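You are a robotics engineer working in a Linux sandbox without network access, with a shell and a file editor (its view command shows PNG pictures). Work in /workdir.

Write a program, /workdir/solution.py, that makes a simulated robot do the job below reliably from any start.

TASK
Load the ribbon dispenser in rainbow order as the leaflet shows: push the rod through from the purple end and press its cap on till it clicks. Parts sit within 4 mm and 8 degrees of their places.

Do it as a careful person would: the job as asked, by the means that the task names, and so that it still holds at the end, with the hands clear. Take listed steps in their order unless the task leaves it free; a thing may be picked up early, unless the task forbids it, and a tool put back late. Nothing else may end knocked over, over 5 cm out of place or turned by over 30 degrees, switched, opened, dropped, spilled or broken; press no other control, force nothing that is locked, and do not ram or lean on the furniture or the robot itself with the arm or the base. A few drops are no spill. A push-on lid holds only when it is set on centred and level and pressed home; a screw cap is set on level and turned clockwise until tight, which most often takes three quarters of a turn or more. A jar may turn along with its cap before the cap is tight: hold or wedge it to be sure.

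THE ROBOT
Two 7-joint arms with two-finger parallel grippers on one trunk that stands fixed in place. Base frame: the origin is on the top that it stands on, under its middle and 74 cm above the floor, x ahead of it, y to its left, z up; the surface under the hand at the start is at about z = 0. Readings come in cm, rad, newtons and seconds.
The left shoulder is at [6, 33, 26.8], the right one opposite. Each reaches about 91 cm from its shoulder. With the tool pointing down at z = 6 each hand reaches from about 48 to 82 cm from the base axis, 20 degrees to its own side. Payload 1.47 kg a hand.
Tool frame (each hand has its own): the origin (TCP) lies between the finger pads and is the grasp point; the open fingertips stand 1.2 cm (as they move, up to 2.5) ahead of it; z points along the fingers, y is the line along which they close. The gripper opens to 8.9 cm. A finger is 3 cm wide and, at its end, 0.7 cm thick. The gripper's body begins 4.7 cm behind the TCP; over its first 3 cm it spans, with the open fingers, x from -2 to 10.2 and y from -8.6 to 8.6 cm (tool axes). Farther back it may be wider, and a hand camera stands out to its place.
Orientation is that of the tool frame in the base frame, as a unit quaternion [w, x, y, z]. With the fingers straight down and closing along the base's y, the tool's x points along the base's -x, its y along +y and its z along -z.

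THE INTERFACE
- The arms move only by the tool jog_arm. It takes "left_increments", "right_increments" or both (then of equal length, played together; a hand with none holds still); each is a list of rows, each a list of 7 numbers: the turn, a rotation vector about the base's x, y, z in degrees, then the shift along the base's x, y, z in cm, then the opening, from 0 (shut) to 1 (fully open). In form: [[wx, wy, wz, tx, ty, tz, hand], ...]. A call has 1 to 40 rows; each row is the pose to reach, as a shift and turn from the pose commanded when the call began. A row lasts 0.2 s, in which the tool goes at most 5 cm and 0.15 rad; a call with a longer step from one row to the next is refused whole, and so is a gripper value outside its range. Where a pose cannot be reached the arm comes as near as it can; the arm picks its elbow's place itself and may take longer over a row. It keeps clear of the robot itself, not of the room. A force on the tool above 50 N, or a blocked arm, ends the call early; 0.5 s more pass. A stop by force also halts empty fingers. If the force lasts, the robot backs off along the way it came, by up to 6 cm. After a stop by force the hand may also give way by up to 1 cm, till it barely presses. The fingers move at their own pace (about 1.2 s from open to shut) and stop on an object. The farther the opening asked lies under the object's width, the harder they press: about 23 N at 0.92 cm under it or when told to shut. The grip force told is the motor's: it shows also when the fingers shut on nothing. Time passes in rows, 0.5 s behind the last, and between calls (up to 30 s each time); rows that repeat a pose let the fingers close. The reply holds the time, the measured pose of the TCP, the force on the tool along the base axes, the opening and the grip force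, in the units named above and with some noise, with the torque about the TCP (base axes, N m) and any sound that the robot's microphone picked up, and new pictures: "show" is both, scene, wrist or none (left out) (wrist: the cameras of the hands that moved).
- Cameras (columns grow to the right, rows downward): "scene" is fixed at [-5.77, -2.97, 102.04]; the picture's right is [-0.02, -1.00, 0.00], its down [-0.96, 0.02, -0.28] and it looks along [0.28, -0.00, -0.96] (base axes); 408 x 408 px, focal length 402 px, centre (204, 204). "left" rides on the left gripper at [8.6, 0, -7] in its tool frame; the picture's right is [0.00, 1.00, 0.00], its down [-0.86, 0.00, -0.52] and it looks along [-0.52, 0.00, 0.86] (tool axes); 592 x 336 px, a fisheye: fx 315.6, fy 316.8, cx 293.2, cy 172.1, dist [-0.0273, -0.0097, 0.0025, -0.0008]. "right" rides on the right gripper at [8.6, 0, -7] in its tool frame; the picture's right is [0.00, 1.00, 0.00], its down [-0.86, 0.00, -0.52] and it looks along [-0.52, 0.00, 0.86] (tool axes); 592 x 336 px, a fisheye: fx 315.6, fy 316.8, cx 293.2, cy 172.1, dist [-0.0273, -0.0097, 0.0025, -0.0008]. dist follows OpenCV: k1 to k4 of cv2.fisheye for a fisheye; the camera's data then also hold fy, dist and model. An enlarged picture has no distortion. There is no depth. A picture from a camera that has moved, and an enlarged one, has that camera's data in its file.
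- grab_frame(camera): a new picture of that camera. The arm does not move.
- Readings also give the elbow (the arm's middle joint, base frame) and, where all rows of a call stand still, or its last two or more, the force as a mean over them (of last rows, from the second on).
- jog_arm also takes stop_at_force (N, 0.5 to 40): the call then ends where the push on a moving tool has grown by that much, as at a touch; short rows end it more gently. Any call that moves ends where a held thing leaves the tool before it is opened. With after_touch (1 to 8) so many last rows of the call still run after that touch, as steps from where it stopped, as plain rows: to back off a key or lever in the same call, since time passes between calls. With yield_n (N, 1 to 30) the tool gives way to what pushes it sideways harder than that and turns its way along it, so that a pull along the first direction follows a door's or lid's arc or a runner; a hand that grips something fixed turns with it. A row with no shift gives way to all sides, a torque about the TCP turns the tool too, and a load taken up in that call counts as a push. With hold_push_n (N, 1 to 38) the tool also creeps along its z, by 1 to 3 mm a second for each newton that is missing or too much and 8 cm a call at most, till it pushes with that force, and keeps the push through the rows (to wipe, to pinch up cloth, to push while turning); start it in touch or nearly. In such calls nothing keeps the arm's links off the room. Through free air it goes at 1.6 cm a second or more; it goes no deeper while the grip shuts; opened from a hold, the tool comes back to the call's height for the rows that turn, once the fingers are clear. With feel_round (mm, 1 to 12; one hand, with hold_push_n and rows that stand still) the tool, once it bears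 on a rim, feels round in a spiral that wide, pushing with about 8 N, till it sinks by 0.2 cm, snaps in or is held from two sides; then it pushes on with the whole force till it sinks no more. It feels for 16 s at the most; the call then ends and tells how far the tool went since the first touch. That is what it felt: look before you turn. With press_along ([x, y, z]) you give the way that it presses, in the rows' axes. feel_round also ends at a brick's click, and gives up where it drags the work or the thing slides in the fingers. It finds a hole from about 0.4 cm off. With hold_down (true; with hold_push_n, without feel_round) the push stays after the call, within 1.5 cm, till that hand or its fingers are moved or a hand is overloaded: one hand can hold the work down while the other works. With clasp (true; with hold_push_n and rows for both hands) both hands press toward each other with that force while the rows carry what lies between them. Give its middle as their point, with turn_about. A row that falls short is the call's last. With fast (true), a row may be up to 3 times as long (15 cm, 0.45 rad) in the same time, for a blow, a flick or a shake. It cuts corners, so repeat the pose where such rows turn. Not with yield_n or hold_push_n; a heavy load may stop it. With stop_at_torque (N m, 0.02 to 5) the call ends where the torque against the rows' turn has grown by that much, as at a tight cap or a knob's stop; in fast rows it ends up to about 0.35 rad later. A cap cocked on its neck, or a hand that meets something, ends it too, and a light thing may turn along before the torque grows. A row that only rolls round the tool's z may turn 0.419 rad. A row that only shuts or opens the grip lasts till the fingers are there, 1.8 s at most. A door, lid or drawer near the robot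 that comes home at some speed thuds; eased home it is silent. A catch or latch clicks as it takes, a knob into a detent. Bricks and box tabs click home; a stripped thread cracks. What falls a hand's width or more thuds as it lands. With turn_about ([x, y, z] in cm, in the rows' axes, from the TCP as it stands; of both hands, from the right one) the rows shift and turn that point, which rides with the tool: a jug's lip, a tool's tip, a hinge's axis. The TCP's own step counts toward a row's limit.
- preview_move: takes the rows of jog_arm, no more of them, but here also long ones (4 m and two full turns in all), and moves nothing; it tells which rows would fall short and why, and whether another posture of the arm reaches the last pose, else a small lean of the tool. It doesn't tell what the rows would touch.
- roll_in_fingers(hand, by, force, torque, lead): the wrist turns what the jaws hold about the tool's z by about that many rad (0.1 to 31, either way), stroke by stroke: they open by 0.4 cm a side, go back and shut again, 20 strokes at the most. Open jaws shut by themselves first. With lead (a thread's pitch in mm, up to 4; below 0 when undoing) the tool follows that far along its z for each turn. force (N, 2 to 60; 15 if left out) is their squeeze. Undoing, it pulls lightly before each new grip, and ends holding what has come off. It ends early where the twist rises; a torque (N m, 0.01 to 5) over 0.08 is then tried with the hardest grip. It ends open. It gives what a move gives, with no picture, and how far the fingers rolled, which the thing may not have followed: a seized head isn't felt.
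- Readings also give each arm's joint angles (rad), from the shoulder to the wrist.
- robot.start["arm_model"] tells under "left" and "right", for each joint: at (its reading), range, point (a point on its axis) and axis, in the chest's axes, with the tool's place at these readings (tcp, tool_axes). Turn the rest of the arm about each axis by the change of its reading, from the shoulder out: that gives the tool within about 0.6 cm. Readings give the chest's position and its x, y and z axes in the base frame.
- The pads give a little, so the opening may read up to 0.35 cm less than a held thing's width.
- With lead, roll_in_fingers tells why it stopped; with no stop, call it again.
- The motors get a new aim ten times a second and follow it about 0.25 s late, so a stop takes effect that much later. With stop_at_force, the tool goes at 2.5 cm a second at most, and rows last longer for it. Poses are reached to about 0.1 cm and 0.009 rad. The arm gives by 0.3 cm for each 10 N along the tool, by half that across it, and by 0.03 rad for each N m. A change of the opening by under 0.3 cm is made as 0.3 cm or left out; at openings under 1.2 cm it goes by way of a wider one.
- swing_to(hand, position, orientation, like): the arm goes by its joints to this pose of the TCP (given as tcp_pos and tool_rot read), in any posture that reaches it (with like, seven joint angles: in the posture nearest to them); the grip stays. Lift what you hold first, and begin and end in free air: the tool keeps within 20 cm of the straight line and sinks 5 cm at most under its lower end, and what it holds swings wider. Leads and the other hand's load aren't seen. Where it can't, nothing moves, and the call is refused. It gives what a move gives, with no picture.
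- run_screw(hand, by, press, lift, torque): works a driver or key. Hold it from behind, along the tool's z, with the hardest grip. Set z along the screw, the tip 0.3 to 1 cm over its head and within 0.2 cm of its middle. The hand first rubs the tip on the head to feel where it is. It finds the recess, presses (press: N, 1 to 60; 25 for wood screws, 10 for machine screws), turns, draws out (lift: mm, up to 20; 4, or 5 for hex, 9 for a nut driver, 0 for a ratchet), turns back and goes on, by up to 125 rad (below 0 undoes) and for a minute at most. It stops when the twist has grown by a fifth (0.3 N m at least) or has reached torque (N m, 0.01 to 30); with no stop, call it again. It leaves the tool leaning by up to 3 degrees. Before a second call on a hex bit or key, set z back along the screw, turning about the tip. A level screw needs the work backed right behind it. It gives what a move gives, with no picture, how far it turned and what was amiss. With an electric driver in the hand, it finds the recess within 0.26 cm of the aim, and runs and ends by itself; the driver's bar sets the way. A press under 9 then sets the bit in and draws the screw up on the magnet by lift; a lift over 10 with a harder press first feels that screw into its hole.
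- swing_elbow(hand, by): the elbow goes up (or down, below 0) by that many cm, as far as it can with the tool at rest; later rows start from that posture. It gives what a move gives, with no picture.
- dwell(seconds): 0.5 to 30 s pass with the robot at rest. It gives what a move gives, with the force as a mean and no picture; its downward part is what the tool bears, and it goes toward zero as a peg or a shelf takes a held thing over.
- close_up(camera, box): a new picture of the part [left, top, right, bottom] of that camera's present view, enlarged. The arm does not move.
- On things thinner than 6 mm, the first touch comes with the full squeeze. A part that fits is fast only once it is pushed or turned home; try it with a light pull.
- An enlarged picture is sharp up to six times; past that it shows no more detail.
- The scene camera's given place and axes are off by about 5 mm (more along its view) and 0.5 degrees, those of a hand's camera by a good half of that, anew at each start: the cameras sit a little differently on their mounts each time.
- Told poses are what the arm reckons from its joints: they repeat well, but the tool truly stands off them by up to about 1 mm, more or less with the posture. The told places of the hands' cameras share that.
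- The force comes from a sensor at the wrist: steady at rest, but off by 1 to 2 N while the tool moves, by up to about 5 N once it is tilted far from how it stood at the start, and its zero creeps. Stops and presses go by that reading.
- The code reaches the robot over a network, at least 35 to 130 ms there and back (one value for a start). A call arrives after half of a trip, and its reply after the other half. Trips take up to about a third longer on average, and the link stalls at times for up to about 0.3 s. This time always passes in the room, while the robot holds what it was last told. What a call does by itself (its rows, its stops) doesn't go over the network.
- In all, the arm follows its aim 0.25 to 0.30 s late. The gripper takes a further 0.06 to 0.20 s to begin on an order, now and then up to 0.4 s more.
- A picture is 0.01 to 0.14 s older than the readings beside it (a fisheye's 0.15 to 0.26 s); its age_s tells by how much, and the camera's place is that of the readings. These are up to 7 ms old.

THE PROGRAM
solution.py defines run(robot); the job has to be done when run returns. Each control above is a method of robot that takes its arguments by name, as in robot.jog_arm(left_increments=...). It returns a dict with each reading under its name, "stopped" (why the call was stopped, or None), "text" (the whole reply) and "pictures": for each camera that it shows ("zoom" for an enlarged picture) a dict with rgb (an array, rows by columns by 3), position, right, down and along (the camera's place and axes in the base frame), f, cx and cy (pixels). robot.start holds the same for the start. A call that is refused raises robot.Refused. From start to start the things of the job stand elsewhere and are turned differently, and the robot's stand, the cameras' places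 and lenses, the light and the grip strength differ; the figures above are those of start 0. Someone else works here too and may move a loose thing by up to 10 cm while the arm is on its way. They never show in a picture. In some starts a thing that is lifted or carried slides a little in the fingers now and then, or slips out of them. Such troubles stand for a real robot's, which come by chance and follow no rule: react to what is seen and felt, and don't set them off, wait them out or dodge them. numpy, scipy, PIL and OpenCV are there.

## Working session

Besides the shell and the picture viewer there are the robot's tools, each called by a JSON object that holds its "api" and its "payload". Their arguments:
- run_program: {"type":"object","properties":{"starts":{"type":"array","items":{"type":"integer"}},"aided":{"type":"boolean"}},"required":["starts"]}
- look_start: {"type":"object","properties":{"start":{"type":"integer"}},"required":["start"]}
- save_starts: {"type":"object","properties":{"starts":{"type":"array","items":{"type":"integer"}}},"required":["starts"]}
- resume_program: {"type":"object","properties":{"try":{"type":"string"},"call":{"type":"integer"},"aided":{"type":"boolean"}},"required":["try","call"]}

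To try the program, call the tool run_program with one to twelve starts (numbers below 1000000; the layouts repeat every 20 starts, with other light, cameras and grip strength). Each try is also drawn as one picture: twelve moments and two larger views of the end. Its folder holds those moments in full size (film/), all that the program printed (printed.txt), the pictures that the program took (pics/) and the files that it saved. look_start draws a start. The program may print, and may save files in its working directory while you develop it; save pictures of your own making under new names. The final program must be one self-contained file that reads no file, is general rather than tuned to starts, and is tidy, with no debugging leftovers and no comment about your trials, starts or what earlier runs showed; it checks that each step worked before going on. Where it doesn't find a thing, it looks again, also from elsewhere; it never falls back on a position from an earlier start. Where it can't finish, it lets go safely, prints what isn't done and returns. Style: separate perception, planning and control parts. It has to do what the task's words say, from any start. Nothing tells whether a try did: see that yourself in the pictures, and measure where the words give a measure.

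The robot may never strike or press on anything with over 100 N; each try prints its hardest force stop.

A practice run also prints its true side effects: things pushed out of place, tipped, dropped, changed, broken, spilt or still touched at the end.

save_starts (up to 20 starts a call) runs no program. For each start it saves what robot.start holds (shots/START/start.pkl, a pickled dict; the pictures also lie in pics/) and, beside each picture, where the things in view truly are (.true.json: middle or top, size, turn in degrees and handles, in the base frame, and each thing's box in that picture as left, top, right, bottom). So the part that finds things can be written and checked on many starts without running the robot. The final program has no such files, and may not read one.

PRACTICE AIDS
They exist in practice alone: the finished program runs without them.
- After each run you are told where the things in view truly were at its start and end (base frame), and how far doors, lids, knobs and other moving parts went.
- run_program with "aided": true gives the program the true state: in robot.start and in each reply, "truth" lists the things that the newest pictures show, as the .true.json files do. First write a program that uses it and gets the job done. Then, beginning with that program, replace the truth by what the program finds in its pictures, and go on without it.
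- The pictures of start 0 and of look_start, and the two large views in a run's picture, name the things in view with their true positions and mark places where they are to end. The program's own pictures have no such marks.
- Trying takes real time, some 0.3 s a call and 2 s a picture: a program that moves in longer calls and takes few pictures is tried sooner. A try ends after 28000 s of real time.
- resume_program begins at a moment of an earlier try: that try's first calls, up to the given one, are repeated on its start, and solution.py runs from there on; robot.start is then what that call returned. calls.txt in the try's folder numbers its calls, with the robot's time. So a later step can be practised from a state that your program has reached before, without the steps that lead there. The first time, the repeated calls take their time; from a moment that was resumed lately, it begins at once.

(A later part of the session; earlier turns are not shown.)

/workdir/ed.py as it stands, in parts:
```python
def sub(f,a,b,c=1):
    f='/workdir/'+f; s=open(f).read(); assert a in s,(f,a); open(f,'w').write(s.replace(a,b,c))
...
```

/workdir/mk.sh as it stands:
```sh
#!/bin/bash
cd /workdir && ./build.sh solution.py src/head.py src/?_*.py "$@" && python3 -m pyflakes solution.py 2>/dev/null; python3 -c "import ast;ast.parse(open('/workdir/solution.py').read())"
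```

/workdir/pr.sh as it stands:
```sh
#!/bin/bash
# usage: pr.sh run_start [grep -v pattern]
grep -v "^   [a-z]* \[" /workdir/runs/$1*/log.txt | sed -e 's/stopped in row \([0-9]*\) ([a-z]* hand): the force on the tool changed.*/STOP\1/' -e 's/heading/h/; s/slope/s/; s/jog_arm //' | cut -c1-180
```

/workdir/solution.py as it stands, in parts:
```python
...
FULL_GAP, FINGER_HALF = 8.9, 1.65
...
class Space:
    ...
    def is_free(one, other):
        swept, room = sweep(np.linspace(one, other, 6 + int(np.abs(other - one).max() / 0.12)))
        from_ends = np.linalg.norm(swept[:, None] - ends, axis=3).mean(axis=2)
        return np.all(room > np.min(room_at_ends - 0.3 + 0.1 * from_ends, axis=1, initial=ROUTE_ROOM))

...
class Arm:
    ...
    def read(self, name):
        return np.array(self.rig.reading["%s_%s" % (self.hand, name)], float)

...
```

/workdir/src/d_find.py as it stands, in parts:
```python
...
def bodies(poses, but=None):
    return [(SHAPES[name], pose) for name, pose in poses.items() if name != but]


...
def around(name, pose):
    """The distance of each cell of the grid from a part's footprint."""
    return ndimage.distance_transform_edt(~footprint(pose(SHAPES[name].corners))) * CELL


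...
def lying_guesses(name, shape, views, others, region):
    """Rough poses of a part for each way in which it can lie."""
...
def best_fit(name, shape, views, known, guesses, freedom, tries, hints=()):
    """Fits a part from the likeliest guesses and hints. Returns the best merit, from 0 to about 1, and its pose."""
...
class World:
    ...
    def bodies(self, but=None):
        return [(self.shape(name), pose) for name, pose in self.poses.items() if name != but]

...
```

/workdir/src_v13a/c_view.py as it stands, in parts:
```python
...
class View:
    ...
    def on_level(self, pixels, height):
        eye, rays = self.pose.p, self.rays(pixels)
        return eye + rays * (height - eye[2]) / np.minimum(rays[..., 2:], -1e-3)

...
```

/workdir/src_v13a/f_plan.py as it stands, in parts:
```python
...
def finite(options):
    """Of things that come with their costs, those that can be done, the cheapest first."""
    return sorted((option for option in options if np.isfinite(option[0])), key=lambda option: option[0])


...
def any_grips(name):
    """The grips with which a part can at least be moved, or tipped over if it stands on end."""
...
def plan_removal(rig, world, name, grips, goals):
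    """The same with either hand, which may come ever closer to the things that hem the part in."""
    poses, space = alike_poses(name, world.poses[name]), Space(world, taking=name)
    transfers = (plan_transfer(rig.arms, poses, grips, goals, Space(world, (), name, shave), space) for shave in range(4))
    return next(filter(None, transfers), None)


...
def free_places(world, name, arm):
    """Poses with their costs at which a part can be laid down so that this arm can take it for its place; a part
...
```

{"api": "run_program", "payload": {"starts": [400,416,419,406,411], "aided": true}}

```text
start 400: the program ran to its end; ended at 332 s after 164 calls; force stops 0; side effects: none; picture: runs/049_start400/film.png
truly, at the start (base frame, cm): dispenser cradle middle [12.1, -6.5, 2.9], turned 72.0 degrees; red ribbon spool middle [40.8, -21.3, 4.2], turned 33.0 degrees; orange ribbon spool middle [32.4, -8.1, 4.2], turned 33.0 degrees; yellow ribbon spool middle [43.7, -25.6, 4.2], turned 33.0 degrees; green ribbon spool middle [35.2, -12.5, 4.2], turned 33.0 degrees; blue ribbon spool middle [38.0, -16.9, 4.2], turned 33.0 degrees; wooden rod middle [22.8, -17.8, 2.0], turned 84.0 degrees; purple end cap middle [30.8, 6.4, 1.2], turned 89.0 degrees; leaflet middle [62.0, -5.7, 13.3], turned -92.0 degrees; spool rest middle [38.0, -16.9, 1.8], turned -57.0 degrees; letter a block middle [43.5, -48.8, 1.4], turned -87.0 degrees; letter o block middle [43.9, -54.0, 1.4], turned -94.0 degrees; letter k block middle [43.5, -59.2, 1.4], turned -90.0 degrees; thumb nut middle [29.0, -48.5, 0.6], turned 0.0 degrees; rod rest middle [22.8, -18.1, 1.1], turned -96.0 degrees; leaflet middle [60.9, -67.0, 13.3], turned -90.0 degrees
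truly, at the end (base frame, cm): dispenser cradle middle [43.9, 6.0, 2.9], turned 90.0 degrees; red ribbon spool middle [40.9, -21.3, 4.2], turned 33.0 degrees; orange ribbon spool middle [32.4, -8.1, 4.2], turned -145.0 degrees; yellow ribbon spool middle [43.7, -25.7, 4.2], turned -117.0 degrees; green ribbon spool middle [35.2, -12.5, 4.2], turned 33.0 degrees; blue ribbon spool middle [38.0, -16.9, 4.2], turned 33.0 degrees; wooden rod middle [23.1, -17.8, 2.0], turned 58.0 degrees; purple end cap middle [33.2, 7.1, 1.2], turned 98.0 degrees; letter a block middle [43.5, -48.8, 1.4], turned -87.0 degrees; letter o block middle [43.9, -54.0, 1.4], turned -94.0 degrees; thumb nut middle [29.0, -48.5, 0.6], turned 0.0 degrees; letter k block middle [43.5, -59.2, 1.4], turned -90.0 degrees; spool rest middle [38.0, -16.9, 1.8], turned -57.0 degrees; leaflet middle [60.9, -67.0, 13.3], turned -90.0 degrees; rod rest middle [23.1, -18.2, 1.1], turned -98.0 degrees; stamp mount middle [33.5, -67.0, 2.0], turned -90.0 degrees
#47 DROP cradle [18.98 -3.56 8.93] heading 80.7 slope 0.3
#49 Trouble: dropped.
#90 DROP cradle [29.03 0.31 8.97] heading 92.6 slope -3.7
#92 Trouble: dropped.
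STOP cradle placed, all on their rests

start 416: the program ran to its end; ended at 1040 s after 524 calls; force stops 0; side effects: none; picture: runs/049_start416/film.png
truly, at the start (base frame, cm): dispenser cradle middle [12.9, -9.5, 2.9], turned -69.0 degrees; red ribbon spool middle [42.6, 1.7, 4.2], turned 17.0 degrees; orange ribbon spool middle [37.9, 16.6, 4.2], turned 17.0 degrees; yellow ribbon spool middle [44.1, -3.3, 4.2], turned 17.0 degrees; green ribbon spool middle [39.5, 11.6, 4.2], turned 17.0 degrees; blue ribbon spool middle [41.0, 6.6, 4.2], turned 17.0 degrees; wooden rod middle [30.6, -20.2, 2.0], turned 94.0 degrees; purple end cap middle [27.6, -4.9, 1.2], turned 121.0 degrees; spool rest middle [41.0, 6.6, 1.8], turned -73.0 degrees; rod rest middle [30.6, -20.6, 1.1], turned -86.0 degrees; leaflet middle [60.9, -11.5, 13.3], turned -89.0 degrees; letter a block middle [43.5, -48.8, 1.4], turned -87.0 degrees; thumb nut middle [29.0, -48.5, 0.6], turned 0.0 degrees; letter o block middle [43.9, -54.0, 1.4], turned -94.0 degrees; letter k block middle [43.5, -59.2, 1.4], turned -90.0 degrees
truly, at the end (base frame, cm): dispenser cradle middle [40.0, -22.3, 2.9], turned 105.0 degrees; red ribbon spool middle [41.4, -27.3, 4.2], turned -165.0 degrees; orange ribbon spool middle [40.7, -24.9, 4.2], turned 15.0 degrees; yellow ribbon spool middle [40.1, -22.4, 4.2], turned 15.0 degrees; green ribbon spool middle [39.4, -19.9, 4.2], turned 15.0 degrees; blue ribbon spool middle [38.7, -17.4, 4.2], turned 15.0 degrees; wooden rod middle [39.9, -21.6, 4.1], turned 15.0 degrees; purple end cap middle [42.3, -30.6, 4.1], turned -165.0 degrees; letter a block middle [43.5, -48.8, 1.4], turned -87.0 degrees; letter o block middle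 [43.9, -54.0, 1.4], turned -94.0 degrees; thumb nut middle [29.0, -48.5, 0.6], turned 0.0 degrees; letter k block middle [43.5, -59.2, 1.4], turned -90.0 degrees; rod rest middle [30.6, -20.6, 1.1], turned -86.0 degrees; leaflet middle [60.9, -11.5, 13.3], turned -89.0 degrees; leaflet middle [60.9, -67.0, 13.3], turned -90.0 degrees; spool rest middle [41.1, 6.7, 1.8], turned -72.0 degrees
#36 Trouble: the cradle is not as expected.
#77 DROP cradle [23.64 -9.79 8.96] heading -18.8 slope 1.8
#79 Trouble: dropped.
#150 DROP cradle [31.92 -17.64 8.92] heading 31.0 slope 4.2
#152 Trouble: dropped.
#524 The dispenser is loaded.

start 419: the program ran to its end; ended at 345 s after 165 calls; force stops 0; side effects: none; picture: runs/049_start419/film.png
truly, at the start (base frame, cm): dispenser cradle middle [13.0, 8.7, 2.9], turned 3.0 degrees; red ribbon spool middle [43.1, -11.9, 4.2], turned 15.0 degrees; orange ribbon spool middle [39.2, 3.2, 4.2], turned 15.0 degrees; yellow ribbon spool middle [44.4, -16.9, 4.2], turned 15.0 degrees; green ribbon spool middle [40.5, -1.8, 4.2], turned 15.0 degrees; blue ribbon spool middle [41.8, -6.9, 4.2], turned 15.0 degrees; wooden rod middle [27.5, -3.0, 2.0], turned 83.0 degrees; purple end cap middle [22.8, 20.0, 1.2], turned 113.0 degrees; spool rest middle [41.8, -6.9, 1.8], turned -75.0 degrees; leaflet middle [61.3, 10.3, 13.3], turned -89.0 degrees; rod rest middle [27.5, -3.4, 1.1], turned -97.0 degrees; letter a block middle [43.5, -38.8, 1.4], turned -87.0 degrees; thumb nut middle [29.0, -38.5, 0.6], turned 0.0 degrees; letter o block middle [43.9, -44.0, 1.4], turned -94.0 degrees
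truly, at the end (base frame, cm): dispenser cradle middle [31.9, -24.2, 2.9], turned 90.0 degrees; red ribbon spool middle [43.1, -11.9, 4.2], turned 15.0 degrees; orange ribbon spool middle [39.2, 3.2, 4.2], turned 15.0 degrees; yellow ribbon spool middle [44.4, -16.9, 4.2], turned 15.0 degrees; green ribbon spool middle [40.5, -1.8, 4.2], turned 15.0 degrees; blue ribbon spool middle [41.8, -6.9, 4.2], turned 15.0 degrees; wooden rod middle [27.6, -2.6, 2.0], turned 62.0 degrees; purple end cap middle [22.8, 20.0, 1.2], turned 113.0 degrees; letter a block middle [43.5, -38.8, 1.4], turned -87.0 degrees; letter o block middle [43.9, -44.0, 1.4], turned -94.0 degrees; letter k block middle [43.5, -49.2, 1.4], turned -90.0 degrees; leaflet middle [60.9, -57.0, 13.3], turned -90.0 degrees; thumb nut middle [29.0, -38.5, 0.6], turned 0.0 degrees; leaflet middle [61.3, 10.3, 13.3], turned -89.0 degrees; stamp mount middle [33.5, -57.0, 2.0], turned -90.0 degrees; metal frame middle [23.7, -57.0, 1.4], turned -90.0 degrees
#48 DROP cradle [20.82 -5.46 8.65] heading 44.9 slope 23.2
#50 Trouble: dropped.
#91 DROP cradle [23.73 -13.13 8.88] heading 71.8 slope 0.7
#93 Trouble: dropped.
STOP cradle placed, all on their rests

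start 406: the program ran to its end; ended at 701 s after 388 calls; force stops 0; side effects: none; picture: runs/049_start406/film.png
truly, at the start (base frame, cm): dispenser cradle middle [29.6, 2.1, 2.9], turned 88.0 degrees; red ribbon spool middle [39.2, 4.2, 4.2], turned -4.0 degrees; orange ribbon spool middle [40.2, 19.7, 4.2], turned -4.0 degrees; yellow ribbon spool middle [38.8, -1.0, 4.2], turned -4.0 degrees; green ribbon spool middle [39.9, 14.5, 4.2], turned -4.0 degrees; blue ribbon spool middle [39.5, 9.3, 4.2], turned -4.0 degrees; wooden rod middle [17.0, 4.7, 2.0], turned 57.0 degrees; purple end cap middle [19.0, 20.1, 1.2], turned 102.0 degrees; leaflet middle [57.3, 7.9, 13.3], turned -93.0 degrees; spool rest middle [39.5, 9.3, 1.8], turned -94.0 degrees; letter a block middle [38.5, -38.8, 1.4], turned -87.0 degrees; rod rest middle [16.8, 4.4, 1.1], turned -123.0 degrees
truly, at the end (base frame, cm): dispenser cradle middle [27.7, -8.4, 2.9], turned 92.0 degrees; red ribbon spool middle [27.9, -13.6, 4.2], turned 0.0 degrees; orange ribbon spool middle [27.8, -11.0, 4.2], turned 0.0 degrees; yellow ribbon spool middle [27.7, -8.4, 4.2], turned 2.0 degrees; green ribbon spool middle [27.7, -5.8, 4.2], turned -3.0 degrees; blue ribbon spool middle [27.6, -3.3, 4.2], turned 2.0 degrees; wooden rod middle [27.7, -7.6, 4.1], turned 32.0 degrees; purple end cap middle [27.9, -16.9, 4.1], turned 2.0 degrees; letter a block middle [38.5, -38.8, 1.4], turned -87.0 degrees; letter o block middle [38.9, -44.0, 1.4], turned -94.0 degrees; leaflet middle [55.9, -57.0, 13.3], turned -90.0 degrees; letter k block middle [38.5, -49.2, 1.4], turned -90.0 degrees; thumb nut middle [24.0, -38.5, 0.6], turned 0.0 degrees; leaflet middle [57.3, 7.9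, 13.3], turned -93.0 degrees; stamp mount middle [28.5, -57.0, 2.0], turned -90.0 degrees; spool rest middle [39.4, 9.4, 1.8], turned -94.0 degrees
#47 DROP cradle [27.88 -1.26 8.92] heading 88.7 slope 3.0
#49 Trouble: dropped.
#90 DROP cradle [27.93 -4.69 8.62] heading 78.0 slope -2.7
#92 Trouble: dropped.
#388 The dispenser is loaded.

start 411: the program ran to its end; ended at 293 s after 138 calls; force stops 0; side effects: none; picture: runs/049_start411/film.png
truly, at the start (base frame, cm): dispenser cradle middle [33.5, -8.7, 2.9], turned -72.0 degrees; red ribbon spool middle [44.9, -2.4, 4.2], turned -3.0 degrees; orange ribbon spool middle [45.8, 13.2, 4.2], turned -3.0 degrees; yellow ribbon spool middle [44.7, -7.6, 4.2], turned -3.0 degrees; green ribbon spool middle [45.5, 8.0, 4.2], turned -3.0 degrees; blue ribbon spool middle [45.2, 2.8, 4.2], turned -3.0 degrees; wooden rod middle [17.8, -2.2, 2.0], turned 77.0 degrees; purple end cap middle [31.9, 15.8, 1.2], turned 117.0 degrees; leaflet middle [62.2, 1.4, 13.3], turned -92.0 degrees; spool rest middle [45.2, 2.8, 1.8], turned -93.0 degrees; letter a block middle [43.5, -43.8, 1.4], turned -87.0 degrees; letter o block middle [43.9, -49.0, 1.4], turned -94.0 degrees; thumb nut middle [29.0, -43.5, 0.6], turned 0.0 degrees; rod rest middle [17.7, -2.5, 1.1], turned -103.0 degrees; letter k block middle [43.5, -54.2, 1.4], turned -90.0 degrees
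truly, at the end (base frame, cm): dispenser cradle middle [30.0, -20.0, 2.9], turned 90.0 degrees; red ribbon spool middle [45.0, -2.4, 4.2], turned 5.0 degrees; orange ribbon spool middle [45.8, 13.2, 4.2], turned -164.0 degrees; yellow ribbon spool middle [44.7, -7.6, 4.2], turned 167.0 degrees; green ribbon spool middle [45.5, 8.0, 4.2], turned -6.0 degrees; blue ribbon spool middle [45.2, 2.8, 4.2], turned 2.0 degrees; wooden rod middle [17.8, -2.2, 2.0], turned 77.0 degrees; purple end cap middle [31.9, 15.8, 1.2], turned 117.0 degrees; rod rest middle [17.7, -2.5, 1.1], turned -103.0 degrees; thumb nut middle [29.0, -43.5, 0.6], turned 0.0 degrees; letter a block middle [43.5, -43.8, 1.4], turned -87.0 degrees; spool rest middle [45.2, 2.8, 1.8], turned -93.0 degrees; letter o block middle [43.9, -49.0, 1.4], turned -94.0 degrees; leaflet middle [62.2, 1.4, 13.3], turned -92.0 degrees; letter k block middle [43.5, -54.2, 1.4], turned -90.0 degrees; stamp mount middle [33.5, -62.0, 2.0], turned -90.0 degrees
#47 DROP cradle [33.30 -12.16 8.90] heading -18.5 slope 6.0
#49 Trouble: dropped.
#90 DROP cradle [33.16 -15.23 8.88] heading 49.4 slope 5.2
#92 Trouble: dropped.
STOP cradle placed, all on their rests
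```

```bash
cd /workdir && for k in 400 416 419 406 411; do echo "== $k"; ./pr.sh 049_start$k | grep -E "survey|missing|DROP|Trouble|approach cradle|^   cradle" | cut -c1-160 | head -30; grep -E "^   cradle" runs/049_start$k/log.txt; done; ./pr.sh 049_start416 | sed -n 1,14p | cut -c1-170
```

```text
== 400
#32 cpu7 survey 6
  seated () missing []
#32 cpu73 approach cradle right c1.0 -> [42.00 6.00 0.00] h 105.0 s 0.0
DROP cradle [18.98 -3.56 8.93] h 80.7 s 0.3
Trouble: dropped.
#75 cpu80 survey 6
  seated () missing []
#75 cpu111 approach cradle right c0.0 -> [42.00 6.00 0.00] h 105.0 s 0.0
DROP cradle [29.03 0.31 8.97] h 92.6 s -3.7
Trouble: dropped.
#118 cpu120 survey 6
  seated () missing []
#118 cpu161 approach cradle left c0.0 -> [44.00 6.00 0.00] h 90.0 s 0.0
#164 cpu170 survey 6
  seated () missing []
   cradle [12.06 -6.49 0.05] heading 72.0 slope 0.1
   cradle [18.92 -3.66 -0.02] heading 83.9 slope 0.1
   cradle [31.02 2.35 1.28] heading 101.5 slope 0.7
   cradle [43.89 5.91 0.00] heading 90.0 slope -0.1
== 416
#32 cpu7 survey 6
  seated () missing []
#32 cpu44 approach cradle right c0.0 -> [42.00 -30.00 0.00] h 105.0 s 0.0
Trouble: the cradle is not as expected.
#62 cpu50 survey 6
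  seated () missing []
#62 cpu78 approach cradle right c0.0 -> [42.00 -30.00 0.00] h 105.0 s 0.0
DROP cradle [23.64 -9.79 8.96] h -18.8 s 1.8
Trouble: dropped.
#105 cpu87 survey 6
  seated () missing ['rod']
#135 cpu156 survey 14
  seated () missing []
#135 cpu257 approach cradle right c0.0 -> [42.00 -30.00 0.00] h 105.0 s 0.0
DROP cradle [31.92 -17.64 8.92] h 31.0 s 4.2
Trouble: dropped.
#178 cpu266 survey 6
  seated () missing ['rod']
#208 cpu324 survey 14
  seated () missing ['rod']
#208 cpu402 approach cradle right c0.0 -> [42.00 -28.00 0.00] h 105.0 s 0.0
#254 cpu412 survey 6
  seated () missing []
#254 cpu439 approach cradle right c0.0 -> [40.00 -22.00 0.00] h 105.0 s 0.0
   cradle [12.78 -9.55 -0.16] heading -69.3 slope -0.0
   cradle [16.94 -2.43 -0.26] heading -70.9 slope -0.0
   cradle [25.83 -10.04 1.28] heading -15.1 slope 11.6
   cradle [25.81 -10.02 1.35] heading -14.8 slope 11.2
   cradle [31.86 -17.57 2.00] heading 33.0 slope -13.6
   cradle [31.87 -17.58 2.01] heading 33.1 slope -13.5
   cradle [41.89 -27.93 -0.12] heading 105.0 slope -0.0
== 419
#32 cpu7 survey 6
  seated () missing []
#32 cpu45 approach cradle left c0.0 -> [28.00 -26.00 0.00] h 90.0 s 0.0
DROP cradle [20.82 -5.46 8.65] h 44.9 s 23.2
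Trouble: dropped.
#76 cpu53 survey 6
  seated () missing []
#76 cpu89 approach cradle right c0.0 -> [28.00 -26.00 0.00] h 90.0 s 0.0
DROP cradle [23.73 -13.13 8.88] h 71.8 s 0.7
Trouble: dropped.
#119 cpu99 survey 6
  seated () missing []
#119 cpu139 approach cradle right c0.0 -> [32.00 -24.00 0.00] h 90.0 s 0.0
#165 cpu153 survey 6
  seated () missing []
   cradle [13.01 8.65 0.06] heading 3.5 slope 0.1
   cradle [20.64 -2.03 0.86] heading 62.2 slope 3.1
   cradle [24.50 -11.29 2.02] heading 89.4 slope 0.1
   cradle [32.02 -24.22 0.08] heading 90.0 slope -0.0
== 406
#32 cpu7 survey 6
  seated () missing []
#32 cpu53 approach cradle left c0.0 -> [26.00 -6.00 0.00] h 90.0 s 0.0
DROP cradle [27.88 -1.26 8.92] h 88.7 s 3.0
Trouble: dropped.
#75 cpu63 survey 6
  seated () missing []
#75 cpu101 approach cradle right c1.0 -> [26.00 -8.00 0.00] h 90.0 s 0.0
DROP cradle [27.93 -4.69 8.62] h 78.0 s -2.7
Trouble: dropped.
#118 cpu108 survey 6
  seated () missing []
   cradle [29.67 2.15 -0.19] heading 88.3 slope 0.1
   cradle [29.38 -0.47 -0.20] heading 71.9 slope -0.0
   cradle [27.70 -7.85 -0.21] heading 91.5 slope -0.0
== 411
#32 cpu8 survey 6
  seated () missing []
#32 cpu53 approach cradle right c0.0 -> [32.00 -18.00 0.00] h 90.0 s 0.0
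DROP cradle [33.30 -12.16 8.90] h -18.5 s 6.0
Trouble: dropped.
#75 cpu63 survey 6
  seated () missing []
#75 cpu101 approach cradle right c0.0 -> [32.00 -18.00 0.00] h 90.0 s 0.0
DROP cradle [33.16 -15.23 8.88] h 49.4 s 5.2
Trouble: dropped.
#118 cpu109 survey 6
  seated () missing []
#118 cpu146 approach cradle right c0.0 -> [30.00 -20.00 0.00] h 90.0 s 0.0
   cradle [33.52 -8.74 -0.06] heading -72.4 slope 0.0
   cradle [33.77 -11.84 -0.02] heading -14.0 slope 0.0
   cradle [34.46 -15.76 -0.03] heading 32.7 slope -0.0
#32 cpu7 survey 6
  seated () missing []
#32 cpu33 place_cradle 
#32 cpu44 approach cradle right c0.0 -> [42.00 -30.00 0.00] h 105.0 s 0.0
  fit000 #36 cradle [12.80 -9.62 -0.00] h -69.6 s 0.0 moved [ 0.07 -0.   -0.  ] sup [0.] err [ 5.17 -6.51 -0.  ] 1.4
  fit001 #36 cradle [13.08 -10.03 -0.12] h -70.2 s -0.0 moved [ 0.07 -0.05  0.  ] sup [0.] err [ 5.72 -6.33 -0.12] 0.8
  fit002 #36 cradle [13.01 -10.15 -0.01] h -69.5 s 0.0 moved [ 0.14 -0.   -0.01] sup [0.] err [ 5.74 -6.51 -0.01] 1.5
  fit003 #36 cradle [12.59 -9.00 0.01] h -69.8 s -0.0 moved [-0.09  0.01  0.01] sup [0.] err [ 4.53 -6.48  0.01] 1.2
  fit004 #36 cradle [13.31 -9.26 -0.00] h -68.3 s 0.0 moved [-0.09 -0.   -0.  ] sup [0.] err [ 4.88 -6.02 -0.  ] 2.7
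  fit005 #36 cradle [12.31 -9.77 -0.00] h -68.9 s 0.0 moved [ 0.04  0.08 -0.  ] sup [0.] err [ 5.07 -7.08 -0.  ] 2.1
Trouble: the cradle is not as expected.
#62 cpu50 survey 6
  seated () missing []
#62 cpu72 place_cradle 
```

```bash
cd /workdir && cat src/head.py src/e_kin.py src/g_control.py && sed -n 75,140p src/a_geom.py
```

```text
"""Loads the ribbon dispenser: five spools in rainbow order, the rod from the purple end, and the cap till it clicks.

Perception fits models of the parts to the pictures of the hands' cameras and maps whatever else stands on the table.
Planning picks hands, grips, a work place for the cradle and free routes. Control carries the steps out and checks
each one; after a trouble it surveys the table anew and takes the job up where it stands.
"""
import collections
import contextlib
import functools
import itertools

import cv2
import numpy as np
from scipy import ndimage
from scipy.spatial import ConvexHull
from scipy.spatial.transform import Rotation
# ---------------------------------------------------------------- planning: postures

ELBOW_LIMIT = 35.0  # the room may end close beside the arm: the left elbow stays about over its base
SWIVEL = 2  # the joint that swings the elbow sideways
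LEAST_BEND, WRIST_LIMIT = 0.75, 2.75  # rad, of the elbow and of the last joint


def pointing_down(position, camera_bearing):
    """The tool pose with the fingers straight down and the camera standing out in this direction."""
    return Pose(position, turn(Z * camera_bearing) @ np.diag([1.0, -1, -1]))


class Kinematics:
    """The joints of one arm."""

    def __init__(self, start, hand):
        model, chest = start["arm_model"][hand], np.array(start["chest position"])
        self.side = 1 if hand == "left" else -1
        self.at, self.limits = np.array(model["at"]), np.array(model["range"]) + [0.06, -0.06]
        self.limits[3, 0], self.limits[6] = LEAST_BEND, (-WRIST_LIMIT, WRIST_LIMIT)
        self.points, self.axes = np.array(model["point"]) + chest, unit(np.array(model["axis"]))
        self.twists = np.zeros((7, 4, 4))
        self.twists[:, :3] = np.dstack([np.einsum("abc,jb->jac", CROSS, self.axes), np.cross(self.points, self.axes)])
        self.tool = Pose(model["tcp"] + chest, Rotation.from_matrix(np.transpose(model["tool_axes"])).as_matrix())
        self.shoulder = self.points[0]
        self.parked = pointing_down([44, 34 if hand == "left" else -38, 32], self.side * np.pi / 2)
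        self.parked_joints = self.posture(self.parked)

    def chain(self, joints):
        """The tool's pose, and a point and the axis of each joint."""
        angles = (joints - self.at)[:, None, None]
        turns = np.eye(4) + np.sin(angles) * self.twists + (1 - np.cos(angles)) * (self.twists @ self.twists)
        links = np.array(list(itertools.accumulate(turns, np.matmul)))
        rotations, shifts = links[:, :3, :3], links[:, :3, 3]
        points, axes = (np.einsum("jab,jb->ja", rotations, vectors) for vectors in (self.points, self.axes))
        return Pose(shifts[-1], rotations[-1]) * self.tool, points + shifts, axes

    def reach(self, pose, joints, held=None):
        """The joints, but for one that is held, moved as little as may be till the tool has this pose; and the
        elbow's place."""
        joints, free = joints.copy(), np.arange(7) != held
        for _ in range(15):
            tool, points, axes = self.chain(joints)
            error = np.append((pose.p - tool.p) / 30, cv2.Rodrigues(pose.R @ tool.R.T)[0])
            if np.abs(error).max() < 2e-3:
                return joints, points[3]
            slope = np.hstack([np.einsum("abc,jb,jc->ja", CROSS, axes, tool.p - points) / 30, axes])[free].T
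            step = slope.T @ np.linalg.solve(slope @ slope.T + 1e-4 * np.eye(6), error)
            joints[free] += step * min(1, 0.5 / np.abs(step).max())
        return None, None

    def allows(self, joints, elbow, spare):
        return (joints is not None and elbow[1] < ELBOW_LIMIT - 20 * spare
                and np.all((joints > self.limits[:, 0] + spare) & (joints < self.limits[:, 1] - spare)))

    def posture(self, pose, spare=0.0, onward=None):
        """Joint angles that reach the pose with the elbow up and off the wall and with some rad to spare, and from
        which a straight move to the pose onward does too; or None."""
        line = pose.p - self.shoulder
        bearing = np.arctan2(line[1], line[0])
        if not 8 < np.linalg.norm(line[:2]) < 80:
            return None
        upright = np.array([-self.side * bearing, 0, 0, 2.2, 0, 1, -self.side * wrap(bearing - pose.yaw)])
        upright = self.reach(pose, upright, SWIVEL)[0]
        if upright is None or upright[3] > self.limits[3, 1] + 0.06:
            return None
        for swivel in (0, 0.25, -0.25, 0.5, -0.5, 0.75):
            joints, elbow = self.reach(pose, upright + swivel * np.eye(7)[SWIVEL], SWIVEL)
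            if self.allows(joints, elbow, spare) and (onward is None or self.allows(*self.reach(onward, joints), spare)):
                return joints
        return None

    def balls(self, joints):
        """The centres and radii of balls that take in the arm and its hand."""
        tool, points, _ = self.chain(joints)
        spine = [self.shoulder - Z * 20, *points[[0, 2, 3, 4, 6]]]
        links = np.concatenate([np.linspace(a, b, 8) for a, b in zip(spine, spine[1:])])
        hand = tool([(0, 0, 0), (0, 4, -5), (0, -4, -5), (-1, 0, -10), (8, 0, -9)])
        return np.r_[links, hand], np.r_[np.full(len(links), 5.5), 3, 4, 4, 5.5, 3.5]


def arms_apart(arm, joints, other_joints):
    """The gap between an arm and the other one in these postures."""
    (ours, radii), (theirs, other_radii) = arm.kinematics.balls(joints), arm.other.kinematics.balls(other_joints)
    return (np.linalg.norm(ours[:, None] - theirs, axis=2) - radii[:, None] - other_radii).min()
# ---------------------------------------------------------------- control: arms and cameras

class Trouble(Exception):
    """A step did not go as it should."""


class Blocked(Trouble):
    """An arm does not get to a pose, and trying again will not help."""


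class NoWay(Blocked):
    """The same, without anything having been touched."""


class BadPlace(Trouble):
    """The cradle has to stand elsewhere."""


# A held part, with its pose in the tool's frame and the pose that it was taken from.
Load = collections.namedtuple("Load", "name shape pose width origin")


class Rig:
    """The robot and its newest readings."""

    def __init__(self, robot):
        self.robot, self.reading, self.sounds = robot, robot.start, ""
        self.left, self.right = self.arms = [Arm(self, hand) for hand in ("left", "right")]
        self.left.other, self.right.other = self.right, self.left

    def move(self, control, **arguments):
        try:
            self.reading = getattr(self.robot, control)(**arguments)
        except self.robot.Refused as refusal:
            raise NoWay("%s was refused: %s" % (control, refusal)) from refusal
        self.sounds += str(self.reading.get("heard") or "")
        return self.reading

    def shift_both(self, shifts):
        """Moves both hands at once, each by its own short shift. Returns why it was stopped, or None."""
        rows = {arm.hand + "_increments": [[0, 0, 0, *(share * by).tolist(), arm.opening / FULL_GAP] for share in (0.5, 1, 1)]
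                for arm, by in shifts.items()}
        reply = self.move("jog_arm", **rows)
        return [arm.arrived(arm.aim.shifted(by), reply) for arm, by in shifts.items()][0]

    def hands(self):
        return [(hand_shape(round(arm.gap, 1)), arm.pose) for arm in self.arms]


class Camera:
    """The camera on one hand."""

    def __init__(self, arm):
        self.arm, self.robot, self.mount = arm, arm.rig.robot, Mount(0.2, 0.004)
        self.whole = View(self.robot.start["pictures"][arm.hand], self.mount)
        self.calibrated = False

    def picture(self):
        picture = self.robot.grab_frame(camera=self.arm.hand)["pictures"][self.arm.hand]
        return View(picture, self.mount, self.arm.rig.hands())

    def close_up(self, points):
        """An enlarged picture that takes in these points as far as the camera sees them."""
        pixels = self.whole.project(points, (self.arm.pose * HAND_CAMERA).nudged(self.mount.error))
        low, high = (np.clip(corner, 0, self.whole.size) for corner in (pixels.min(axis=0), pixels.max(axis=0)))
        half = np.minimum(max((high - low).max(), 60), self.whole.size) / 2
        middle = np.clip((low + high) / 2, half, self.whole.size - half)
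        reply = self.robot.close_up(camera=self.arm.hand, box=[int(v) for v in (*(middle - half), *(middle + half))])
        return View(reply["pictures"]["zoom"], self.mount, self.arm.rig.hands())

    def calibrate(self):
        """Takes the colour cast from the table below, and the camera's seat from the open fingers."""
        rgb = self.picture().rgb.reshape(-1, 3) + 1
        self.mount.balance = self.mount.balance / np.median(rgb / rgb.mean(axis=1, keepdims=True), axis=0)
        picture = self.robot.close_up(camera=self.arm.hand, box=[125, 0, 461, 336])["pictures"]["zoom"]
        self.calibrated = calibrate(View(picture, self.mount), self.arm.pose) > 0.6


class Arm:
    """One arm with its hand."""

    def __init__(self, rig, hand):
        self.rig, self.hand, self.other, self.load = rig, hand, None, None
        self.kinematics = Kinematics(rig.robot.start, hand)
        self.side = self.kinematics.side
        self.aim, self.opening = self.pose, FULL_GAP
        self.setbacks = []  # goals that it did not get to; one that is listed twice is barred
        self.camera = Camera(self)

    def read(self, name):
        return np.array(self.rig.reading["%s_%s" % (self.hand, name)], float)

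    @property
    def pose(self):
        return Pose(self.read("tcp_pos"), Rotation.from_quat(np.roll(self.read("tool_rot"), -1)).as_matrix())

    @property
    def gap(self):
        return float(self.read("finger_gap"))

    @property
    def force(self):
        return self.read("force")

    @property
    def joints(self):
        return self.read("joint angles")

    @property
    def holding(self):
        return self.load is not None and self.gap > self.load.width - 0.6

    def barred_from(self, tool):
        return sum(np.linalg.norm((pose.p - tool.p)[:2]) < 2.5 and pose.apart(tool)[1] < 0.2 for pose in self.setbacks) > 1

    def bodies(self):
        """The hand and what it holds, in the tool's frame."""
        return [(hand_shape(round(self.gap, 1)), Pose())] + ([(self.load.shape, self.load.pose)] if self.load else [])

    def tool_for(self, pose):
        """The tool's pose that gives the held part this one."""
        return pose * self.load.pose.inverse

    def arrived(self, goal, reply):
        self.aim = self.pose if reply["stopped"] else goal
        return reply["stopped"]

    def jog(self, goal, step=3.0, **options):
        """A straight line to a pose, then a moment's rest. Returns why it was stopped, or None."""
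        distance, angle = self.aim.apart(goal)
        count = min(int(max(distance / step, angle / 0.1)) + 1, 39)
        change = np.r_[np.degrees(turn_vector(goal.R @ self.aim.R.T)), goal.p - self.aim.p]
        rows = [[*(change * min(row / count, 1)).tolist(), self.opening / FULL_GAP] for row in range(1, count + 2)]
        return self.arrived(goal, self.rig.move("jog_arm", **{self.hand + "_increments": rows}, **options))

    def fingers(self, opening):
        self.opening = float(np.clip(opening, 0, FULL_GAP))
        rows = [[0, 0, 0, 0, 0, 0, self.opening / FULL_GAP]] * 3
        return self.arrived(self.aim, self.rig.move("jog_arm", **{self.hand + "_increments": rows}))

    def swing(self, goal, joints, splits=3):
        """Turns the joints evenly till they give this pose; a wide arc, or one that is refused, goes in two halves."""
        halfway_joints = (self.joints + joints) / 2
        halfway = self.kinematics.chain(halfway_joints)[0]
        orientation = np.roll(Rotation.from_matrix(goal.R).as_quat(), 1).tolist()
        if not splits or np.linalg.norm(halfway.p - (self.aim.p + goal.p) / 2) < 12:
            try:
                return self.arrived(goal, self.rig.move("swing_to", hand=self.hand, position=goal.p.tolist(),
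                                                        orientation=orientation, like=joints.tolist()))
            except NoWay:
                if not splits:
                    raise
        return self.swing(halfway, halfway_joints, splits - 1) or self.swing(goal, joints, splits - 1)


class Solid:
    """A convex body of one colour, with the edges that a picture can show."""

    def __init__(self, corners, colour=None, traced=True):
        self.corners, self.colour, self.traced = np.array(corners, float), colour, traced
        hull = ConvexHull(self.corners)
        self.planes, face = np.unique(hull.equations.round(5) + 0.0, axis=0, return_inverse=True)
        face = face.ravel()
        edges = [(*np.delete(triangle, k), face[i], face[j])
                 for i, triangle in enumerate(hull.simplices) for k, j in enumerate(hull.neighbors[i])
                 if i < j and hull.equations[i, :3] @ hull.equations[j, :3] < 0.9999]
        self.edges = np.array(edges)


def box(x, y, z, colour=None, traced=True):
    return Solid([(a, b, c) for a in x for b in y for c in z], colour, traced)


def lathe(profile, sides, colour=None, traced=True):
    """A prism about the x axis, flat on top; the profile lists (x, distance of the flats)."""
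    angles = (np.arange(sides) + 0.5) * 2 * np.pi / sides
    corner = 1 / np.cos(np.pi / sides) if sides < 12 else 1
    return Solid([(x, r * corner * np.sin(a), r * corner * np.cos(a)) for x, r in profile for a in angles],
                 colour, traced)


class Shape:
    """A group of solids, which may shift against each other by play, with sample points along their edges."""

    def __init__(self, solids, spacing=0.3, play=0.03):
        self.solids, self.play = solids, play
        self.corners = np.concatenate([s.corners for s in solids])
        self.middle = (self.corners.min(axis=0) + self.corners.max(axis=0)) / 2
        self.radius = np.linalg.norm(self.corners - self.middle, axis=1).max()
        samples = []
        for solid in (s for s in solids if s.traced):
            for a, b, one, other in solid.edges:
                start, line = solid.corners[a], solid.corners[b] - solid.corners[a]
                count = max(1, round(np.linalg.norm(line) / spacing))
                samples += [(start + line * (k + 0.5) / count, unit(line),
                             solid.planes[one, :3], solid.planes[other, :3]) for k in range(count)]
        self.points, self.tangents, self.normal_a, self.normal_b = np.reshape(samples, (-1, 4, 3)).swapaxes(0, 1)
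        self.sharp = np.sum(self.normal_a * self.normal_b, axis=1) < 0.85


def cast(bodies, origin, rays):
    """Distance and colour of what each unit ray meets first among bodies, a list of (shape, pose)."""
    depth, colour = np.full(len(rays), np.inf), np.full(len(rays), "", object)
    for shape, pose in bodies:
        start, local = pose.inverse(origin), rays @ pose.R
        if np.linalg.norm(np.cross(local, shape.middle - start), axis=1).min(initial=np.inf) > shape.radius:
            continue
        for solid in shape.solids:
            slope = local @ solid.planes[:, :3].T
            slope[slope == 0] = 1e-12
            reach = -(solid.planes[:, :3] @ start + solid.planes[:, 3]) / slope
            enter = np.where(slope < 0, reach, -np.inf).max(axis=1)
            leave = np.where(slope > 0, reach, np.inf).min(axis=1)
            hit = (enter > 0) & (enter < leave) & (enter < depth)
            depth[hit], colour[hit] = enter[hit], solid.colour or "plain"
    return depth, colour
```

```bash
cd /workdir && ./mk.sh && md5sum solution.py && wc solution.py && grep -nE "open\(|pickle|truth|DEBUG|_T\[|print\(" solution.py; python3 -m pyflakes solution.py; awk 'length>125' solution.py | wc -l; cat q22.py
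```

```text
79298db9db12ba96158ff8e6c86c88ef  solution.py
 1917 11699 97312 solution.py
535:def footprint(corners):
542:    return ndimage.distance_transform_edt(~footprint(pose(SHAPES[name].corners))) * CELL
952:    inside, normals = footprint(corners), solid.planes[:, :3] @ pose.R.T
1082:def more_in_the_open(tool):
1459:            self.move(arm, more_in_the_open(arm.aim))
1460:            self.swing(arm, more_in_the_open(goal), onward or goal)
1900:        print("Not done: putting in", ", ".join(undone or ["(all is in, but the hands may not be clear)"]))
1911:            print("The dispenser is loaded.")
1914:            print("Trouble: %s." % trouble)
5
import numpy as np
# start: cradle x y yaw, red, orange, yellow, green, blue, rod, cap (x y)
T="""300 42.3 5.4 105 43.6 0.4 42.9 2.9 42.3 5.3 41.6 7.9 41.0 10.3 42.1 6.1 44.5 -2.9
301 33.2 -20.1 135 36.8 -23.8 35.1 -22.0 33.2 -20.2 31.4 -18.3 29.6 -16.5 32.7 -19.6 39.2 -26.2
302 34.3 16.9 -93 34.6 22.0 34.4 19.5 34.3 16.9 34.1 14.4 33.9 11.8 34.2 16.2 34.8 25.5
303 37.9 -20.6 74 36.5 -25.6 37.2 -23.2 37.9 -20.6 38.6 -18.2 39.3 -15.7 38.1 -19.9 35.6 -28.8
304 28.4 -25.5 128 31.6 -29.5 30.1 -27.6 28.4 -25.5 26.8 -23.4 25.2 -21.4 27.9 -24.9 33.7 -32.2
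305 33.9 -8.6 90 33.8 -13.7 33.8 -11.2 33.9 -8.6 33.9 -6.0 33.9 -3.5 33.8 -7.8 33.8 -17.1
306 29.3 -4.6 91 29.3 -9.8 29.3 -7.2 29.3 -4.6 29.3 -2.0 29.2 0.6 29.3 -3.9 29.3 -13.2
307 30.2 -22.3 90 30.1 -27.5 30.2 -25.0 30.2 -22.4 30.2 -19.8 30.2 -17.2 30.2 -21.6 30.1 -30.9
308 33.3 7.4 -89 33.2 12.6 33.3 10.1 33.3 7.4 33.3 4.9 33.3 2.3 33.3 6.7 33.2 16.0
309 29.8 -12.6 75 28.4 -17.6 29.1 -15.2 29.8 -12.6 30.4 -10.1 31.1 -7.7 30.0 -11.9 27.5 -20.8
310 34.2 20.3 -135 37.9 24.0 36.0 22.1 34.2 20.3 32.4 18.5 30.6 16.7 33.7 19.8 40.3 26.3
311 31.8 -18.3 90 31.8 -23.5 31.8 -21.0 31.8 -18.3 31.8 -15.8 31.8 -13.2 31.8 -17.6 31.8 -26.9
312 38.0 22.4 -75 36.6 27.4 37.3 25.0 37.9 22.5 38.6 20.0 39.3 17.5 38.1 21.7 35.7 30.7
313 32.2 -21.5 134 35.8 -25.1 34.1 -23.3 32.2 -21.5 30.4 -19.6 28.6 -17.8 31.7 -20.9 38.2 -27.6
314 30.2 -26.4 90 30.1 -31.5 30.2 -29.0 30.2 -26.4 30.2 -23.9 30.2 -21.2 30.2 -25.7 30.1 -35.0
315 32.2 -21.2 134 35.8 -24.8 34.1 -23.1 32.2 -21.2 30.5 -19.4 28.6 -17.5 31.7 -20.6 38.2 -27.3
316 42.0 -26.5 105 43.4 -31.5 42.7 -29.1 42.0 -26.6 41.4 -24.1 40.7 -21.6 41.8 -25.9 44.3 -34.8
317 32.0 -6.4 90 32.0 -11.6 32.0 -9.1 32.0 -6.5 32.0 -3.8 32.0 -1.3 32.0 -5.7 32.0 -15.0
318 30.0 22.4 -90 29.9 27.6 29.9 25.1 30.0 22.3 30.0 19.9 30.0 17.3 30.0 21.7 29.9 31.0
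319 34.0 22.2 90 34.0 17.0 34.0 19.5 34.0 22.2 34.0 24.8 34.0 27.3 34.0 22.8 34.0 13.5"""
want=np.array([-5.2,-2.6,0,2.6,5.2,8.55-(17.15-1.3)/2,-8.55])
for l in T.split('\n'):
    v=np.array(l.split(),float); a=np.radians(v[3]); P=v[4:].reshape(-1,2)-v[1:3]
    L=P@np.array([[np.cos(a),-np.sin(a)],[np.sin(a),np.cos(a)]]); e=np.hypot(np.hypot(L[:,0]-want,L[:,1]),[0]*5+[.1,.1])
    print(int(v[0]),(e*10).round(1),'max mm %.1f'%(e.max()*10))
python3.13: No module named pyflakes
```

```bash
cd /workdir && cat > lint.py <<'E'
import ast, builtins, symtable, collections, re
src=open('solution.py').read(); top=symtable.symtable(src,'s','exec')
defined={s.get_name() for s in top.get_symbols() if s.is_assigned() or s.is_imported() or s.is_namespace()}|set(dir(builtins))
def walk(t):
    for s in t.get_symbols():
        if s.is_global() and s.is_referenced() and s.get_name() not in defined: print('undefined',s.get_name(),'in',t.get_name())
        if t.get_type()=='function' and s.is_local() and not s.is_referenced() and s.get_name() not in('_','self') and not s.get_name().startswith('.'):
            def used(c): return any(x.get_name()==s.get_name() and x.is_free() for x in c.get_symbols()) or any(used(d) for d in c.get_children())
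            if not any(used(c) for c in t.get_children()): print('unused local',s.get_name(),'in',t.get_name())
    for c in t.get_children(): walk(c)
walk(top)
words=collections.Counter(re.findall(r'\w+',src))
for n in ast.walk(ast.parse(src)):
    if isinstance(n,(ast.FunctionDef,ast.ClassDef)) and words[n.name]<2 and not n.name.startswith('__'): print('never used',n.name)
for s in top.get_symbols():
    if (s.is_assigned() or s.is_imported()) and words[s.get_name()]<2: print('never used',s.get_name())
E
python3 lint.py; awk 'length>125 {print FILENAME": "FNR": "length}' solution.py
```

```text
unused local y in box
unused local z in box
unused local angles in lathe
unused local corner in lathe
unused local one in __init__
unused local other in __init__
unused local start in __init__
unused local k in cradle_shape
unused local link in hand_shape
unused local width in finger_outline
unused local tip in finger_outline
unused local inner in finger_outline
unused local outer in finger_outline
unused local along in search
unused local pose in votes
unused local others in fit
unused local x in lambda
unused local but in bodies
unused local shape in rough_poses
unused local views in rough_poses
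unused local others in rough_poses
unused local place in rough_poses
unused local tipped in rough_poses
unused local name in tilted
unused local pose in tilted
unused local level in propped
unused local cap in cap_is_backwards
unused local taken in best_fit
unused local but in bodies
unused local level in working_grips
unused local arms in plan_transfer
unused local puts in plan_transfer
unused local rod in work_needs
unused local height_on_end in free_places
unused local between in plan_route
unused local heading in plan_route
unused local reply in shift_both
unused local by in shift_both
unused local change in jog
unused local but in loads
never used on_level
solution.py: 766: 126
solution.py: 966: 128
solution.py: 1111: 127
solution.py: 1299: 126
solution.py: 1674: 126
```

```bash
cd /workdir && for n in 766 966 1111 1299 1674; do sed -n "$((n-1)),$((n+1))p" solution.py; echo; done; grep -n "on_level" *.py src/*.py | grep -v "^q" | head
```

```text
    scene = name, shape, views, bodies(known, name), region
    merit, pose = best_fit(name, shape, views, known, lying_guesses(*scene), functools.partial(usual_freedom, name), 4, hints)
    if name == "cradle" and merit > 0:

        if shave:
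            heights = np.where(around(taking, world.poses[taking]) < 5, ndimage.minimum_filter(heights, 2 * shave + 1), heights)
        if world.on_a_rest(taking):  # a rest leaves its own part free to be taken

                     Transfer(arm, pose, grip, goal)) for taking, pose in takes for leaving, goal in puts for arm in arms]
    return next((t for _, t in finite(options) if can_reach(t.arm, t.pose, t.grip) and can_reach(t.arm, t.goal, t.grip)), None)


        """Moves both hands at once, each by its own short shift. Returns why it was stopped, or None."""
        rows = {arm.hand + "_increments": [[0, 0, 0, *(share * by).tolist(), arm.opening / FULL_GAP] for share in (0.5, 1, 1)]
                for arm, by in shifts.items()}

        direct = plan_transfer(arms, poses, grips, [(0, goal)], Space(self.world, taking=name), goal_space)
        transfer = direct or plan_removal(self.rig, self.world, name, any_grips(name), free_places(self.world, name, arms[0]))
        if transfer is None:

solution.py:313:    def on_level(self, pixels, height):
src/c_view.py:47:    def on_level(self, pixels, height):
```

```bash
cd /workdir && python3 - <<'E'
from ed import *
sub('src/c_view.py','''    def on_level(self, pixels, height):
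        eye, rays = self.pose.p, self.rays(pixels)
        return eye + rays * (height - eye[2]) / np.minimum(rays[..., 2:], -1e-3)

''','')
sub('src/d_find.py','''    scene = name, shape, views, bodies(known, name), region
    merit, pose = best_fit(name, shape, views, known, lying_guesses(*scene), functools.partial(usual_freedom, name), 4, hints)
''','''    scene, freedom = (name, shape, views, bodies(known, name), region), functools.partial(usual_freedom, name)
    merit, pose = best_fit(name, shape, views, known, lying_guesses(*scene), freedom, 4, hints)
''')
sub('src/f_plan.py','''            heights = np.where(around(taking, world.poses[taking]) < 5, ndimage.minimum_filter(heights, 2 * shave + 1), heights)
''','''            shaved = ndimage.minimum_filter(heights, 2 * shave + 1)
            heights = np.where(around(taking, world.poses[taking]) < 5, shaved, heights)
''')
sub('src/f_plan.py','''    return next((t for _, t in finite(options) if can_reach(t.arm, t.pose, t.grip) and can_reach(t.arm, t.goal, t.grip)), None)
''','''    return next((transfer for _, transfer in finite(options)
                 if all(can_reach(transfer.arm, pose, transfer.grip) for pose in (transfer.pose, transfer.goal))), None)
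''')
sub('src/g_control.py','''        rows = {arm.hand + "_increments": [[0, 0, 0, *(share * by).tolist(), arm.opening / FULL_GAP] for share in (0.5, 1, 1)]
                for arm, by in shifts.items()}
''','''        rows = {arm.hand + "_increments": [[0, 0, 0, *(share * by).tolist(), arm.opening / FULL_GAP]
                                           for share in (0.5, 1, 1)] for arm, by in shifts.items()}
''')
sub('src/h_task.py','''        transfer = direct or plan_removal(self.rig, self.world, name, any_grips(name), free_places(self.world, name, arms[0]))
''','''        transfer = direct or plan_removal(self.rig, self.world, name, any_grips(name),
                                          free_places(self.world, name, arms[0]))
''')
E
./mk.sh; python3 lint.py | grep -v "unused local"; md5sum solution.py; rm -rf src_v13; cp -r src src_v13; cp solution.py v13.txt; python3 -c "import solution" && echo ok
```

```text
d2797b4eb693046ac62e97297459c540  solution.py
ok
```

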